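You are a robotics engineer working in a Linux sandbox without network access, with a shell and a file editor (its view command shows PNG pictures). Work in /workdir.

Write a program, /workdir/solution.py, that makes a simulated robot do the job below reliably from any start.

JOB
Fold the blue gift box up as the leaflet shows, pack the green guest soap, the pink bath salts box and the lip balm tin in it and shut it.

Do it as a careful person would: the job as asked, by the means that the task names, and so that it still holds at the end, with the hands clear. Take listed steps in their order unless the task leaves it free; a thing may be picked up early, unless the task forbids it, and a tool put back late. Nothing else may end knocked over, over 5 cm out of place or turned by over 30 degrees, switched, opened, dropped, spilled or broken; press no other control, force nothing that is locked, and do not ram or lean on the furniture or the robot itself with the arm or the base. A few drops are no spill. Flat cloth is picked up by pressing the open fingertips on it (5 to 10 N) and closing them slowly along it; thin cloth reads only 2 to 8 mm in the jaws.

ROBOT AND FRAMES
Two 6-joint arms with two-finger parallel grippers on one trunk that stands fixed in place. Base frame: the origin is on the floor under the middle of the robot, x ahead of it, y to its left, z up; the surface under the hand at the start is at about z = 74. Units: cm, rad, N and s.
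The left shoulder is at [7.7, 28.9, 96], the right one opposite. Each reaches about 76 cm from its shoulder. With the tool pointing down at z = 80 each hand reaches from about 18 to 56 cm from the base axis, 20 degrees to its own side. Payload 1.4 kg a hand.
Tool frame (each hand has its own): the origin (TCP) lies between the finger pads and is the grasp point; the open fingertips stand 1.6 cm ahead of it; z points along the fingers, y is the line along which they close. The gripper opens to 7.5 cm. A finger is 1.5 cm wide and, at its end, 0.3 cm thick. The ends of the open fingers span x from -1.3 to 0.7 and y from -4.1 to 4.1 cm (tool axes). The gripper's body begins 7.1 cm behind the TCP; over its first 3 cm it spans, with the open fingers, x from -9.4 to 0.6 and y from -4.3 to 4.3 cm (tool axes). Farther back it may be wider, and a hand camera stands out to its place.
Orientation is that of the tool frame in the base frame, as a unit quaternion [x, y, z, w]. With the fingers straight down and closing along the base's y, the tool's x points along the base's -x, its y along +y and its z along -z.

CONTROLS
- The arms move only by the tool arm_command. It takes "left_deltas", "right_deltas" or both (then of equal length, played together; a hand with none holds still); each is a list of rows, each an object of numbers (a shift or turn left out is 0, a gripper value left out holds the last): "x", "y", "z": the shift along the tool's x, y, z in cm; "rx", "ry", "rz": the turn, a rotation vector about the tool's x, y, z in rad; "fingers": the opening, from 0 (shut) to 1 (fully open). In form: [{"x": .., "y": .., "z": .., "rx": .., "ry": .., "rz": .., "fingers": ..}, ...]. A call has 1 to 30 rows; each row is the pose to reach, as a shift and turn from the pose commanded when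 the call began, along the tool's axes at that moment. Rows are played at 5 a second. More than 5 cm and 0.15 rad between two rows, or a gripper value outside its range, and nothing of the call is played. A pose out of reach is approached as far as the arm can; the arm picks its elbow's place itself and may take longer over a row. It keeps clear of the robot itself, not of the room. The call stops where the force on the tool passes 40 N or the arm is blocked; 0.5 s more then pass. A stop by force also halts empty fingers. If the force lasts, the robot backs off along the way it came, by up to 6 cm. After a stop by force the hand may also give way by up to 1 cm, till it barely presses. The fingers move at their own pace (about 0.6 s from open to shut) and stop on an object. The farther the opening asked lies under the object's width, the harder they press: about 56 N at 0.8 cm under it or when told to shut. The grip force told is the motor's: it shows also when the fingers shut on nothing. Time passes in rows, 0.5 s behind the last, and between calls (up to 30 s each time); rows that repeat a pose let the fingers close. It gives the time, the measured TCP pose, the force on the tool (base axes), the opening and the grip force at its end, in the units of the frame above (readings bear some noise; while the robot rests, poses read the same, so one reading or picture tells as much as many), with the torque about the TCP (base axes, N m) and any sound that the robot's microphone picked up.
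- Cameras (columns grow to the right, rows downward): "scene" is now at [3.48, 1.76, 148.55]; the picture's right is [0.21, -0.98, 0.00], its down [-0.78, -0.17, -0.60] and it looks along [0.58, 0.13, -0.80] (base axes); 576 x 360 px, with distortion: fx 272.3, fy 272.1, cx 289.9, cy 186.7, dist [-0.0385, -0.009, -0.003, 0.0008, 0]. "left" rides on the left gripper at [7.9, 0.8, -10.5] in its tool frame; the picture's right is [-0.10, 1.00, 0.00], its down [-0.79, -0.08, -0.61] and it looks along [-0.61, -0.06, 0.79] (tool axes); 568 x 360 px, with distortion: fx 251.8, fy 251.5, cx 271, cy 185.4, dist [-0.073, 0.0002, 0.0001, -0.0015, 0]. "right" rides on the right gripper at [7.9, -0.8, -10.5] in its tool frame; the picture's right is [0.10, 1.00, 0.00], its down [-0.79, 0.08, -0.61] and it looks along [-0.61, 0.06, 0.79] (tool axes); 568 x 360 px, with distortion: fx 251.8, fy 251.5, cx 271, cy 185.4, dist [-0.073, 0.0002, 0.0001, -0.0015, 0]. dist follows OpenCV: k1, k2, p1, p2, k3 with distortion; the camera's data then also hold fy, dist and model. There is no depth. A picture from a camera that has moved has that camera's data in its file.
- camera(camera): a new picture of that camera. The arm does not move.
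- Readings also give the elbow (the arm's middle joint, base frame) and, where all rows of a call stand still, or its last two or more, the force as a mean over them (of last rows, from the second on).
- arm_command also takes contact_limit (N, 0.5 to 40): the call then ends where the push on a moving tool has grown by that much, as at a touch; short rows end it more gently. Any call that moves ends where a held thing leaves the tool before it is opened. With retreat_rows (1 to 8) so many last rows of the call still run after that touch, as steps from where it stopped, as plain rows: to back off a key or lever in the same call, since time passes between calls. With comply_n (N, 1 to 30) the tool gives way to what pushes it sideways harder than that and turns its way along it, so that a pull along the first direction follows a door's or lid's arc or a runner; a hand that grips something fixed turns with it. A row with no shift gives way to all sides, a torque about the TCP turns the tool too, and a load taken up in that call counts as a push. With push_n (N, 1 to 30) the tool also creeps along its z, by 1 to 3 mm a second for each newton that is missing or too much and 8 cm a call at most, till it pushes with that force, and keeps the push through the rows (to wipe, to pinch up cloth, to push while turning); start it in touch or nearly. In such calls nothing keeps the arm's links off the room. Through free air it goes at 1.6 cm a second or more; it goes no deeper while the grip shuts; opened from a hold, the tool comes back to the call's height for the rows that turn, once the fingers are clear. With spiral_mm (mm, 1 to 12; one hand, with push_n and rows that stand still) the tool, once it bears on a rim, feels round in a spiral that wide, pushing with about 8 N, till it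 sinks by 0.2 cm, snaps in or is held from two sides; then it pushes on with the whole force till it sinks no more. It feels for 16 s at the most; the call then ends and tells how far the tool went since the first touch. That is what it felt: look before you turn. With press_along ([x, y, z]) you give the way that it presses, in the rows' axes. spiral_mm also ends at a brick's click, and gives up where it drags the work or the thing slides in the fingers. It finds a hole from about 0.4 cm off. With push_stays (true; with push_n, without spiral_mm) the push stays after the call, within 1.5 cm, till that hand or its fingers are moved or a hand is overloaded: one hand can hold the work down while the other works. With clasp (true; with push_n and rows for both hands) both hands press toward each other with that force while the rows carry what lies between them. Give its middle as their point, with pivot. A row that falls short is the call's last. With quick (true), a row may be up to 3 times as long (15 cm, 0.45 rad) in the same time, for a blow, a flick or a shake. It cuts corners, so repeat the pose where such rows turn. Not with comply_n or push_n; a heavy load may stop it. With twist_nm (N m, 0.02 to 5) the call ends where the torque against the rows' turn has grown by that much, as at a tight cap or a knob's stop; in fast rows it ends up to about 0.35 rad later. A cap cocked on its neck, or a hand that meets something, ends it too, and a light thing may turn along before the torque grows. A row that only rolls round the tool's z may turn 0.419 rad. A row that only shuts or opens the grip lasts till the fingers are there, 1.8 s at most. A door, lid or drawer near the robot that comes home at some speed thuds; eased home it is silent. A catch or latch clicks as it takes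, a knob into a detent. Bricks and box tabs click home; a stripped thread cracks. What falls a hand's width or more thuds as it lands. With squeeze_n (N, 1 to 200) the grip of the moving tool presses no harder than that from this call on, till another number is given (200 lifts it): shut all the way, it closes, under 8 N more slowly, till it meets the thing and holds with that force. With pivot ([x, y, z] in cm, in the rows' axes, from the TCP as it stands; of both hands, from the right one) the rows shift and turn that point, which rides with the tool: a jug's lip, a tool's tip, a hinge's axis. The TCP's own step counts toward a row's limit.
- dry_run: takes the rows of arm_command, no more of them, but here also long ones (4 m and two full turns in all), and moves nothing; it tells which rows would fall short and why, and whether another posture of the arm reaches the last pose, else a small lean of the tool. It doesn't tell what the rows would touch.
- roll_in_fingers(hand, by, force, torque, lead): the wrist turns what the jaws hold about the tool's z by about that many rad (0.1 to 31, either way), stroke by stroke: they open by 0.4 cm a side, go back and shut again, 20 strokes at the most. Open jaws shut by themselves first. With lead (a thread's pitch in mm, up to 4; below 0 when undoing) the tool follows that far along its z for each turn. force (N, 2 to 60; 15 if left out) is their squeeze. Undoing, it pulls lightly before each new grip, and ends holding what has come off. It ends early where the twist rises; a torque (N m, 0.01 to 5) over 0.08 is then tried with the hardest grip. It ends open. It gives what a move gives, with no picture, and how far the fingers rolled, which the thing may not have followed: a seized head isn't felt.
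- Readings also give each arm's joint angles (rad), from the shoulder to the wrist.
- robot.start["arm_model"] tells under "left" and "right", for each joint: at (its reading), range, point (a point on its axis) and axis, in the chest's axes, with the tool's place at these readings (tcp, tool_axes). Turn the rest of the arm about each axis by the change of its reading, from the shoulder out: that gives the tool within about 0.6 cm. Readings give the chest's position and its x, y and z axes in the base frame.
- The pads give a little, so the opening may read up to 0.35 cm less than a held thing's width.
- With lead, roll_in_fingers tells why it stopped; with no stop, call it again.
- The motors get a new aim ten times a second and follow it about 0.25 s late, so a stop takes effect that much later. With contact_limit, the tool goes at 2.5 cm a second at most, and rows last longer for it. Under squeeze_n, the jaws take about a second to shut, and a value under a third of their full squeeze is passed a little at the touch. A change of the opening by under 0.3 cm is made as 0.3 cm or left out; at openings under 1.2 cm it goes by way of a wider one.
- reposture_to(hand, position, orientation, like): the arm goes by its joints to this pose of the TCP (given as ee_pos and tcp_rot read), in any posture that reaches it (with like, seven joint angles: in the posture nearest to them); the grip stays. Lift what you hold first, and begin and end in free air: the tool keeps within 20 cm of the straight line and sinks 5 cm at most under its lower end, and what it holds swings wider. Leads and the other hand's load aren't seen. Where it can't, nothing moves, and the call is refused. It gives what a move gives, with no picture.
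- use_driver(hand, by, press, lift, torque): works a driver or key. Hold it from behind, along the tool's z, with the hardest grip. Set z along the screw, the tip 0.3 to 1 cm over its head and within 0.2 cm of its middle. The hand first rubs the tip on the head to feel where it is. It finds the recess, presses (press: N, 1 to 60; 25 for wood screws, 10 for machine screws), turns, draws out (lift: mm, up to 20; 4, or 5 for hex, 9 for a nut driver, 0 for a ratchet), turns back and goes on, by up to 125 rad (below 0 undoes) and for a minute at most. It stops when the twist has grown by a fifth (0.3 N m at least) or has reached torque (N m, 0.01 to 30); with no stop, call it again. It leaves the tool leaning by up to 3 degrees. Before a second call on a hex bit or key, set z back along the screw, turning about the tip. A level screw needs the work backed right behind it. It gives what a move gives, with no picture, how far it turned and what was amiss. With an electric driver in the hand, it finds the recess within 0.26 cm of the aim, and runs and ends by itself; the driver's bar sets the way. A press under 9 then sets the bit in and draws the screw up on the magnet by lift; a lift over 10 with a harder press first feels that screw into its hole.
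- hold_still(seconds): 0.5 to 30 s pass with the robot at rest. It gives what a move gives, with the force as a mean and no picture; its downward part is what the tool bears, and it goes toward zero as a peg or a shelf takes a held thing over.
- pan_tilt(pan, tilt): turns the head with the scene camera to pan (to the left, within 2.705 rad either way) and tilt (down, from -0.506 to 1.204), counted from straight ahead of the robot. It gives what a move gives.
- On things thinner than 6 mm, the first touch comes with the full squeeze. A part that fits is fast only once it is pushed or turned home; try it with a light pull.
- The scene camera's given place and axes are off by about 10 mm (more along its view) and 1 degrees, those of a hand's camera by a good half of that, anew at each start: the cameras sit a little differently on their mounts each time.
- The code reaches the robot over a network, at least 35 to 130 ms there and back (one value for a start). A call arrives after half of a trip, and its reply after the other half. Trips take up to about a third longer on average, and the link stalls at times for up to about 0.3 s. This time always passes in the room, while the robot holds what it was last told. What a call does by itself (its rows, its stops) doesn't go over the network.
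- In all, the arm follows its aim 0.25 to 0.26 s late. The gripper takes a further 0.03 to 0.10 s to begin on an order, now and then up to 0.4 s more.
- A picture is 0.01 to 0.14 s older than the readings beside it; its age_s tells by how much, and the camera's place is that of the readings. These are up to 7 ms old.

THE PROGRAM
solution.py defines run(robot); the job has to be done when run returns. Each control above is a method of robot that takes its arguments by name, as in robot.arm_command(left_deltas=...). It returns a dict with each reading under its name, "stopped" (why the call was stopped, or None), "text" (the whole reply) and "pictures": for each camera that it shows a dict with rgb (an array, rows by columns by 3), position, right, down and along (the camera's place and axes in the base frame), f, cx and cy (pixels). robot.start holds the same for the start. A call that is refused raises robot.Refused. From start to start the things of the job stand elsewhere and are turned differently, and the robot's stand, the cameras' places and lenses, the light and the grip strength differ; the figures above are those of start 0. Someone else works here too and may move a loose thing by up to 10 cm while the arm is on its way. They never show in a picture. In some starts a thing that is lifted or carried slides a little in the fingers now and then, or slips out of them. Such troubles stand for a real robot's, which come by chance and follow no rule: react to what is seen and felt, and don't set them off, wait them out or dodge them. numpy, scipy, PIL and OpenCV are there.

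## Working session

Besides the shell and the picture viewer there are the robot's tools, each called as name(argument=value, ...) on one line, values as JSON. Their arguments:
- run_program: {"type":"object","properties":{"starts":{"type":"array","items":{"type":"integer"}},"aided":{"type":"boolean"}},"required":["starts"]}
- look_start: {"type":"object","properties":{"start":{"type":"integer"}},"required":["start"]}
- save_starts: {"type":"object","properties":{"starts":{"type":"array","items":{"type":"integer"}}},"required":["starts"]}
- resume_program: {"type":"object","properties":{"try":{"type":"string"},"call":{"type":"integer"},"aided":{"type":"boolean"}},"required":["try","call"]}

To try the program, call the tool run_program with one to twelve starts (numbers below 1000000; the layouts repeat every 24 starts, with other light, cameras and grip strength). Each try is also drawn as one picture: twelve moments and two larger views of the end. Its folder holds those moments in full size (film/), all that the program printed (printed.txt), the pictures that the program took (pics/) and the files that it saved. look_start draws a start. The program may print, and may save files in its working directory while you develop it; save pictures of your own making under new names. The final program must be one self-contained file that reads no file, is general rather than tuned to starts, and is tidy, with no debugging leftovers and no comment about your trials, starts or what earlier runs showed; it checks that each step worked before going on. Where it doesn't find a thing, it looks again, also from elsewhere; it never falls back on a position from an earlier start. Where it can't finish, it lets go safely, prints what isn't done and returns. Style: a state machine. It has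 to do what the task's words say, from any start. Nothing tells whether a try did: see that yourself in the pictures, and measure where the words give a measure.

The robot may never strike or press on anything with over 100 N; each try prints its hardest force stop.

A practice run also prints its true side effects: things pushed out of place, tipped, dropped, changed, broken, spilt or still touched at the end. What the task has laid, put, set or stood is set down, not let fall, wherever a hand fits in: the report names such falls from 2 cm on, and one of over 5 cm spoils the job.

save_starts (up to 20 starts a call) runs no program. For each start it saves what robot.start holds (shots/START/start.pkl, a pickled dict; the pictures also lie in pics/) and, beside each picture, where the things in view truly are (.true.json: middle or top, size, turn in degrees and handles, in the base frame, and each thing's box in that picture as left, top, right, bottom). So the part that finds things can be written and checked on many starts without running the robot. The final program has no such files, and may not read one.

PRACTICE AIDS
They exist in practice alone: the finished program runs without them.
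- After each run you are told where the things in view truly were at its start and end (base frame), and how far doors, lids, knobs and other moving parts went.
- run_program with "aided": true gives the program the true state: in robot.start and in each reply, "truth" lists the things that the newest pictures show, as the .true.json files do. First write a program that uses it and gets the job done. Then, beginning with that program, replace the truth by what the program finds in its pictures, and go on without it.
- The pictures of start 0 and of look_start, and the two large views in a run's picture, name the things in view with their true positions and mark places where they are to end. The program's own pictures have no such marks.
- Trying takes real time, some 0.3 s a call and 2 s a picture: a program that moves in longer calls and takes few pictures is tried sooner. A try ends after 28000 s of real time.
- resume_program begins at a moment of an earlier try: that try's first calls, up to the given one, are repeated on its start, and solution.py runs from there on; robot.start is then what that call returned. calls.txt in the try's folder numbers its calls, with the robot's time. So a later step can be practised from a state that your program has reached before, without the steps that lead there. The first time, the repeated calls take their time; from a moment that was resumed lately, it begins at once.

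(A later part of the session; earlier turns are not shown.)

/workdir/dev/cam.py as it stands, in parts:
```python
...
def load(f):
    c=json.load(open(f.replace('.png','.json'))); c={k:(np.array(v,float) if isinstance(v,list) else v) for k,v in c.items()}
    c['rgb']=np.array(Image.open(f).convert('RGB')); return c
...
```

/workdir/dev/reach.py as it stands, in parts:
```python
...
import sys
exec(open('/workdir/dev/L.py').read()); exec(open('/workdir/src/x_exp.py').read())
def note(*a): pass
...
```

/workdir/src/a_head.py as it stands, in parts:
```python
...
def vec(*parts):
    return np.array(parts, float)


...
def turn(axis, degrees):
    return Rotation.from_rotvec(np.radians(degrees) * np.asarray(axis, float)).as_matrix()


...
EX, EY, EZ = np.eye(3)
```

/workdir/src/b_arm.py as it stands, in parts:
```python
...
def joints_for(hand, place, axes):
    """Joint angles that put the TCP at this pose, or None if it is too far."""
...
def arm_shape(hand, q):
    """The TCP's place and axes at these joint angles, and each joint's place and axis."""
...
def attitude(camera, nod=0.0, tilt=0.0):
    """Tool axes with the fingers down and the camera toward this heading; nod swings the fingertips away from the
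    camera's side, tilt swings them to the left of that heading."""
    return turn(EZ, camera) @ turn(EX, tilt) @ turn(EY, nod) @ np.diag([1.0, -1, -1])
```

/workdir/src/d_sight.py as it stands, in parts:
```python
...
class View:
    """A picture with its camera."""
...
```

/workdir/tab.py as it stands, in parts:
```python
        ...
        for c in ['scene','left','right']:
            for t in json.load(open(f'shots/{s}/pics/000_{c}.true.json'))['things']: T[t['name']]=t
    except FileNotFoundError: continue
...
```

View /tmp/m.png

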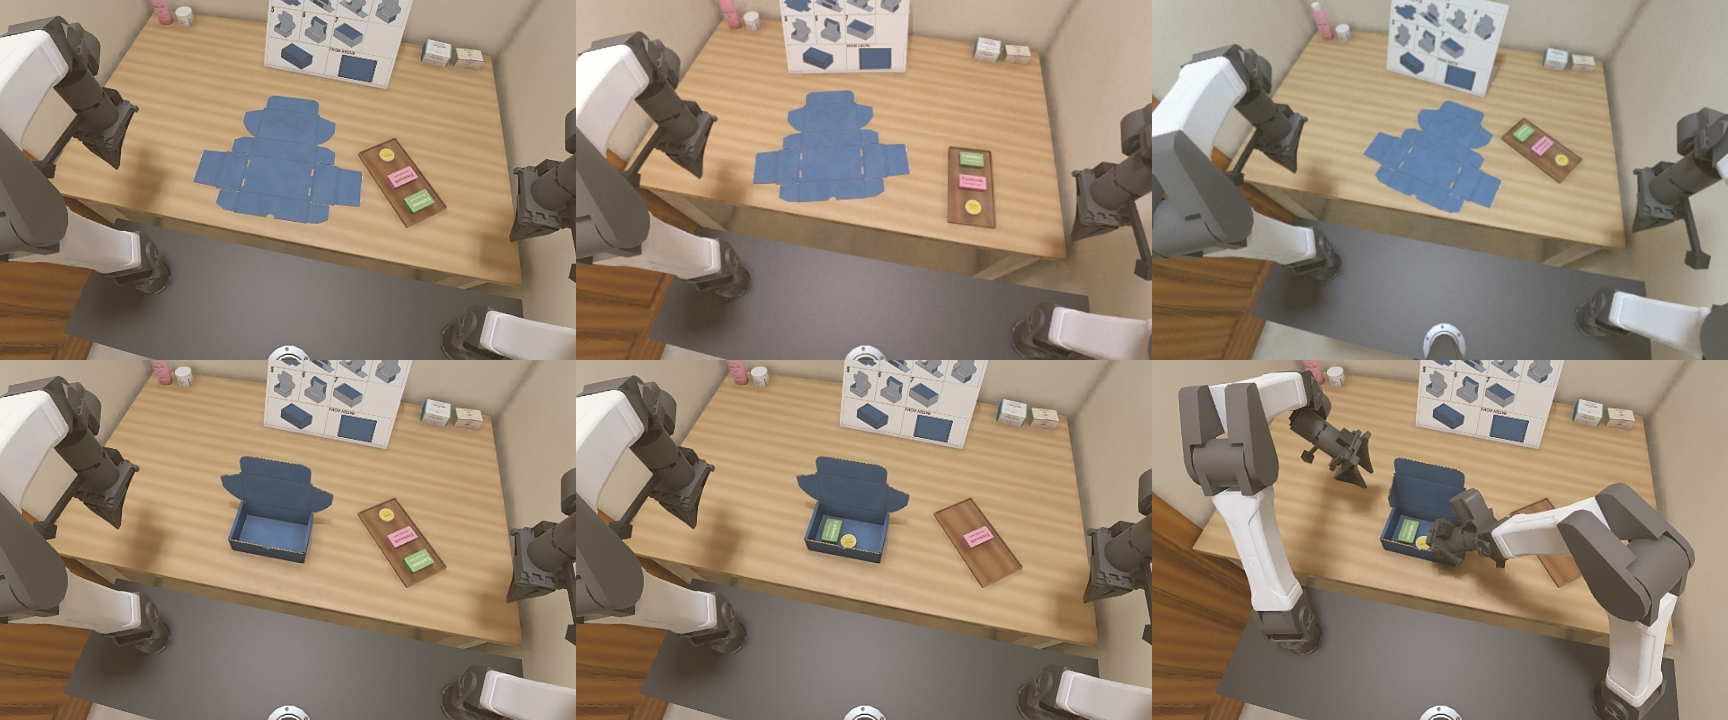

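```bash
cd /workdir; cat > /tmp/v6.py <<'E'
exec(open('/workdir/dev/L.py').read())
S={}
for i in range(24):
  for cam in ('scene','right'):
    f=glob.glob(f'shots/{i}/pics/*{cam}.png')[0]; v=View(load(f)); t=json.load(open(f.replace('.png','.true.json'))); t=t if isinstance(t,list) else t.get('things',t)
    L=np.log(cv2.GaussianBlur(v.rgb,(0,0),.8)+5); a=L[...,1]-L[...,0]; b=L[...,2]-L[...,1]; br=v.rgb.sum(2)
    wood=(abs(v.blue)<.12)&(br>np.median(br)); wa,wb=np.median(a[wood]),np.median(b[wood]); wl=np.median(br[wood])
    S.setdefault('wood',[]).append((wa,wb,wl/100)); S.setdefault('woodsd',[]).append((a[wood].std(),b[wood].std(),0))
    for x in t:
        if 'box' in x and any(k in x['name'] for k in('soap','salts','tin','tray')) and 'goal' not in x['name']:
            l,tp,r,bt=x['box']; sl=np.s_[max(tp,0):bt,max(l,0):r]; A,B,BR=(a[sl]-wa).ravel(),(b[sl]-wb).ravel(),br[sl].ravel()/wl
            if len(A)<60: continue
            k=x['name'].split()[-1]; sc={'soap':A-B*1.5,'box':B-2*A,'tin':-B+A,'tray':-A-BR}[k]; m=sc>np.percentile(sc,80)
            S.setdefault(k+cam,[]).append((np.median(A[m]),np.median(B[m]),np.median(BR[m])))
    card=v.blue>.9
    S.setdefault('card',[]).append((np.median(a[card])-wa,np.median(b[card])-wb,np.median(br[card])/wl))
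for k,v in S.items(): print(k,len(v),*np.percentile(v,[5,25,50,75,95],axis=0).T)
ims=[]
for i in (1,4,10,16,18,20):
    ims.append(np.array(Image.open(glob.glob(f'shots/{i}/pics/*right.png')[0]).convert('RGB'))[::-1,::-1])
Image.fromarray(np.vstack([np.hstack(ims[:3]),np.hstack(ims[3:])])).save('/tmp/m.png')
E
python3 -W ignore /tmp/v6.py
```

```text
wood 48 [-0.19 -0.17 -0.15 -0.14 -0.11] [-0.28 -0.26 -0.25 -0.23 -0.21] [4.21 4.46 4.7  4.91 5.33]
woodsd 48 [0.02 0.02 0.02 0.02 0.02] [0.03 0.03 0.03 0.04 0.04] [0. 0. 0. 0. 0.]
boxscene 21 [-0.23 -0.22 -0.2  -0.17 -0.14] [0.18 0.19 0.26 0.32 0.34] [0.59 0.72 0.83 0.96 1.08]
tinscene 17 [-0.03 -0.02  0.02  0.05  0.06] [-0.51 -0.5  -0.41 -0.22  0.01] [0.44 0.69 0.78 1.02 1.04]
trayscene 22 [-0.14 -0.12 -0.1  -0.09  0.04] [-0.11 -0.08 -0.06 -0.05  0.06] [0.4  0.42 0.44 0.47 0.56]
card 48 [0.34 0.35 0.35 0.36 0.36] [0.45 0.46 0.47 0.47 0.48] [0.77 0.78 0.79 0.8  0.82]
boxright 24 [-0.24 -0.23 -0.21 -0.19 -0.17] [0.19 0.21 0.27 0.31 0.34] [0.67 0.74 0.82 0.91 0.95]
tinright 23 [-0.03 -0.    0.05  0.06  0.06] [-0.54 -0.5  -0.45 -0.44 -0.13] [0.68 0.75 0.99 1.04 1.06]
trayright 22 [-0.15 -0.13 -0.13 -0.12 -0.09] [-0.12 -0.09 -0.07 -0.05 -0.  ] [0.4  0.42 0.44 0.47 0.51]
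soapscene 21 [0.2  0.21 0.24 0.25 0.29] [-0.15 -0.13 -0.08 -0.06 -0.03] [0.65 0.7  0.81 0.92 0.97]
soapright 23 [0.22 0.24 0.27 0.29 0.29] [-0.18 -0.15 -0.12 -0.1  -0.07] [0.6  0.67 0.73 0.84 0.96]
```

View /tmp/m.png

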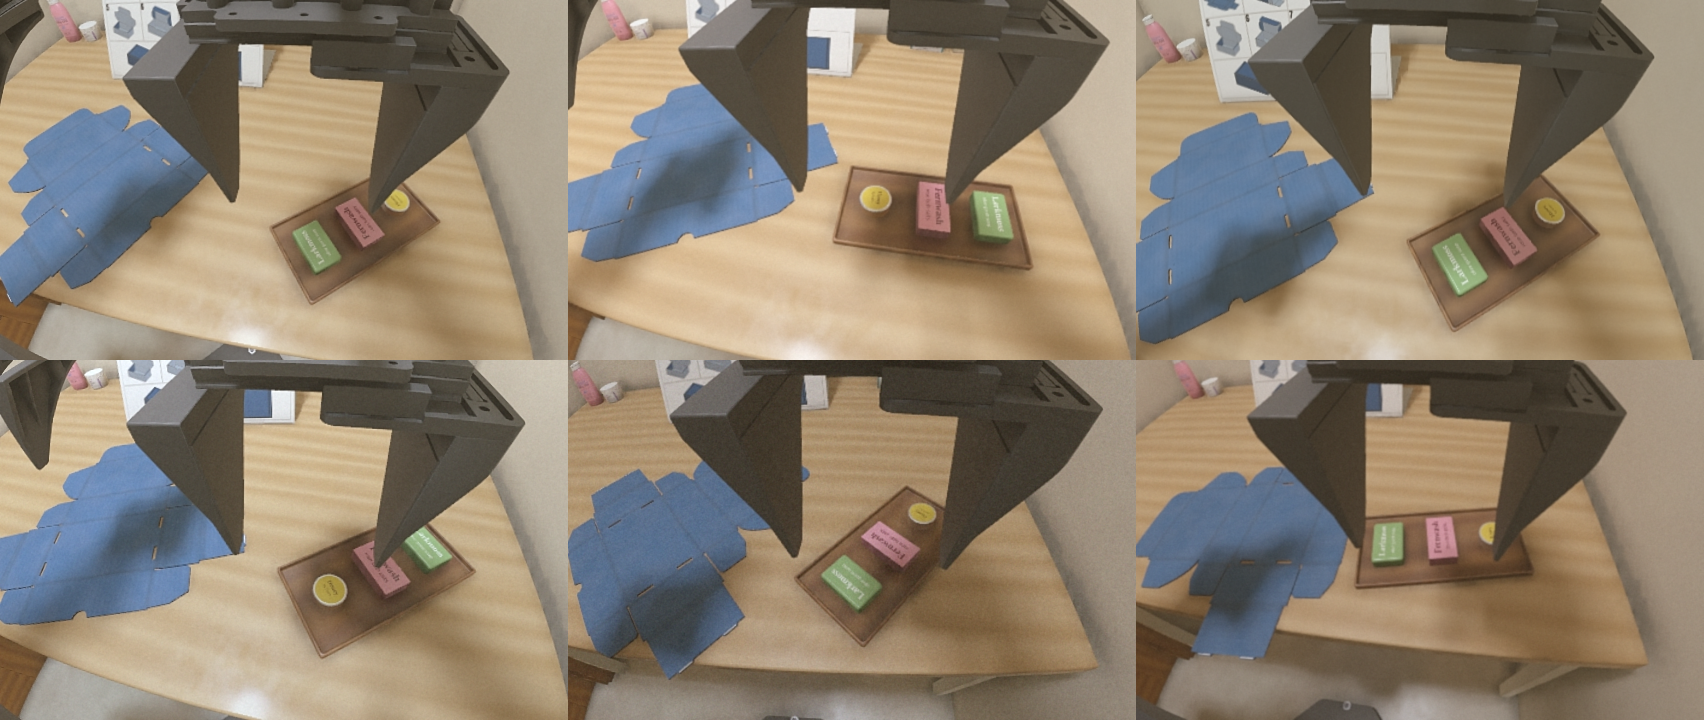

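```bash
cd /workdir; cat > /tmp/v7.py <<'E'
exec(open('/workdir/dev/L.py').read())
D=pickle.load(open('/tmp/cal.pkl','rb')); rng=np.random.default_rng(0)
def prep(st,h):
    rows=[]
    for e in D:
        if e[0]==st and e[2]==h:
            r=e[3]; p,R=np.array(r[h+'_ee_pos']),Rotation.from_quat(r[h+'_tcp_rot']).as_matrix()
            rows.append((joints_for(h,p,R),R.T@(e[4]-p),R.T@e[5],e[6],e[7]))
    return rows
def fit(rows,w=.5):
    def res(x):
        o=[]; G=turn(EZ,x[26]); o0=vec(42,14,74)
        for k,h in enumerate(('left','right')):
            y=x[12*k:12*k+12]
            for q,c,A,tp,tA in rows[h]:
                p,R=arm_shape(h,q+np.radians(y[:6]))[:2]; cp,cA=nudge(p+R@c,R@A,y[6:])
                o.append(np.r_[cp-(G@(tp-o0)+o0+(x[24],x[25],0)),w*np.degrees(Rotation.from_matrix(cA@(G@tA).T).as_rotvec())]/.12)
            o.append(y[:6]/(.8,.6,1.2,2.5,1.5,1.8)); o.append(y[6:]/(.35,.35,1,.45,.25,.2))
        return np.concatenate(o)
    return least_squares(res,np.zeros(27),loss='soft_l1',f_scale=1.5).x
def tcp(x):
    out=[]; G=turn(EZ,x[26]); o0=vec(42,14,74)
    for k,(h,s) in enumerate((('left',1),('right',-1))):
        for p,a in (((42,12+18*s,76),attitude(180,15,-15*s)),((46,12+9*s,78),attitude(180,25,0)),((34,12+7*s,79),attitude(90*s,45)),((44,12+6*s,88),attitude(90*s,45)),((36,12+12*s,78),attitude(-130*s,15)),((46,-22,76) if s<0 else (40,20,76),attitude(180,30))):
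            q=joints_for(h,vec(*p),a); P=arm_shape(h,q+np.radians(x[12*k:12*k+6]))[0]; out.append(G.T@(P-o0-(x[24],x[25],0))+o0-p)
    return np.array(out)
for st in (9,5,14):
    rows={h:prep(st,h) for h in('left','right')}; x=fit(rows); ref=tcp(x); print(st,x[:6],x[12:18],x[24:]); print(ref.T)
    for n in (4,6,9):
        e=[np.linalg.norm(tcp(fit({h:[v[i] for i in np.linspace(rng.integers(2),17-rng.integers(2),n).round().astype(int)] for h,v in rows.items()}))-ref,axis=1) for _ in range(3)]
        print('  n',n,np.mean(e).round(2),np.max(e).round(2))
E
time python3 /tmp/v7.py
```

```text
9 [ 0.19 -0.1   0.13 -1.83  1.63 -1.1 ] [ 0.28  0.33 -0.07 -2.11  1.66  2.54] [0.89 0.27 0.54]
[[-0.02 -0.08 -0.09 -0.09 -0.08 -0.11 -0.27 -0.24 -0.43 -0.37 -0.07 -0.42]
 [ 0.06 -0.06  0.08 -0.05  0.08 -0.04  0.23  0.26  0.19  0.05  0.31 -0.21]
 [ 0.22  0.24 -0.17 -0.17  0.06  0.32 -0.22  0.    0.03 -0.08 -0.18  0.15]]
  n 4 0.12 0.24
  n 6 0.13 0.3
  n 9 0.1 0.17
5 [-0.35  0.01  0.2   0.29 -0.38  0.28] [-0.3   0.22  0.72  0.03 -0.71 -0.93] [-0.3  -0.03 -0.38]
[[-0.09  0.02  0.03  0.08 -0.01  0.02  0.01  0.04  0.03  0.14 -0.04 -0.07]
 [ 0.16  0.24  0.08  0.2   0.11  0.19 -0.4  -0.4  -0.45 -0.26 -0.45 -0.16]
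 [-0.11 -0.13 -0.01 -0.04 -0.08 -0.13 -0.43 -0.57 -0.45 -0.53 -0.42 -0.47]]
  n 4 0.12 0.19
  n 6 0.12 0.19
  n 9 0.07 0.1
14 [-0.05 -0.04  0.41 -2.62 -0.73  2.25] [-0.29  0.2   0.61 -2.04  1.77  0.57] [ 1.08 -0.28 -0.81]
[[-0.51 -0.43 -0.61 -0.54 -0.31 -0.5  -0.06 -0.12 -0.22 -0.12 -0.03 -0.15]
 [-0.17 -0.2  -0.07  0.07 -0.27 -0.34 -0.03  0.05 -0.08  0.03 -0.02 -0.27]
 [-0.13  0.15  0.08  0.04 -0.04  0.24 -0.33 -0.24 -0.24 -0.39 -0.37 -0.07]]
  n 4 0.12 0.28
  n 6 0.11 0.29
  n 9 0.07 0.16
real	0m26.287s
user	0m26.273s
sys	0m0.064s
```

```bash
cd /workdir; cat > /tmp/v8.py <<'E'
exec(open('/workdir/dev/L.py').read())
for run,c,h in ((45,164,'left'),(31,38,'right')):
    log=runlog(rundir(run))
    for k in (c-1,c):
        e=log[k]; r=e[3]; o='left' if h=='right' else 'right'
        print(run,k,r[h+'_ee_pos'],r[h+'_joint angles'],r[h+'_elbow'],'z',Rotation.from_quat(r[h+'_tcp_rot']).as_matrix()[:,2],'x',Rotation.from_quat(r[h+'_tcp_rot']).as_matrix()[:,0],'other',r[o+'_ee_pos'])
s=pickle.load(open('shots/0/start.pkl','rb')); print([j['range'] for j in s['arm_model']['left']['joints']] if 'joints' in s['arm_model']['left'] else s['arm_model']['left'])
E
python3 /tmp/v8.py | cut -c1-900
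```

```text
45 163 [21.99, 23.96, 86.48] [0.487, -0.188, 0.0, 2.456, 0.984, 1.955, 1.564] [3.41, 31.39, 121.9] z [ 0.09  0.38 -0.92] x [-0.48 -0.8  -0.37] other [42.08, 5.77, 79.45]
45 164 [22.14, 24.03, 79.4] [0.478, 0.026, 0.0, 2.616, 0.602, 1.955, 1.557] [8.38, 28.7, 122.41] z [ 0.09  0.38 -0.92] x [-0.47 -0.8  -0.37] other [42.08, 5.77, 79.46]
31 37 [25.23, 7.73, 84.55] [1.246, 0.429, 0.0, 1.943, 0.274, 1.824, -0.503] [10.09, -17.7, 119.99] z [ 0.38  0.36 -0.85] x [ 0.18 -0.93 -0.31] other [42.49, 15.5, 75.53]
31 38 [25.0, 7.55, 78.14] [1.251, 0.578, 0.0, 2.023, 0.049, 1.826, -0.503] [11.2, -14.39, 118.11] z [ 0.38  0.36 -0.85] x [ 0.18 -0.93 -0.31] other [42.49, 15.5, 75.53]
{'at': [0.56043, 0.31538, 0.0, 1.56626, 1.25873, 1.57516, 0.5613], 'range': [[-2.58309, 3.01942], [-1.53589, 2.05949], [0.0, 0.0], [0.03491, 3.05433], [-1.53589, 1.53589], [0.03491, 3.10669], [-2.05949, 2.05949]], 'point': [[6.0, 30.0, -4.09], [7.69, 28.93, 0.0], [7.69, 28.93, 0.0], [14.63, 24.58, 25.1], [35.94, 11.21, 23.32], [39.29, 9.1, 15.92], [35.96, 11.21, 12.39]], 'axis': [[0.0, 0.0, -1.0], [0.5316, 0.847, 0.0], [0.0, 0.0, 0.0], [0.5316, 0.847, 0.0], [0.5316, 0.847, 0.0], [0.847, -0.5316, 0.0011], [-0.0033, -0.0031, 1.0]], 'slides': [False, False, False, False, False, False, False], 'tcp': [31.6, 11.25, -0.73], 'tool_axes': [[-1.0, -0.0008, -0.0033], [-0.0008, 1.0, 0.0031], [0.0033, 0.0031, -1.0]]}
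```

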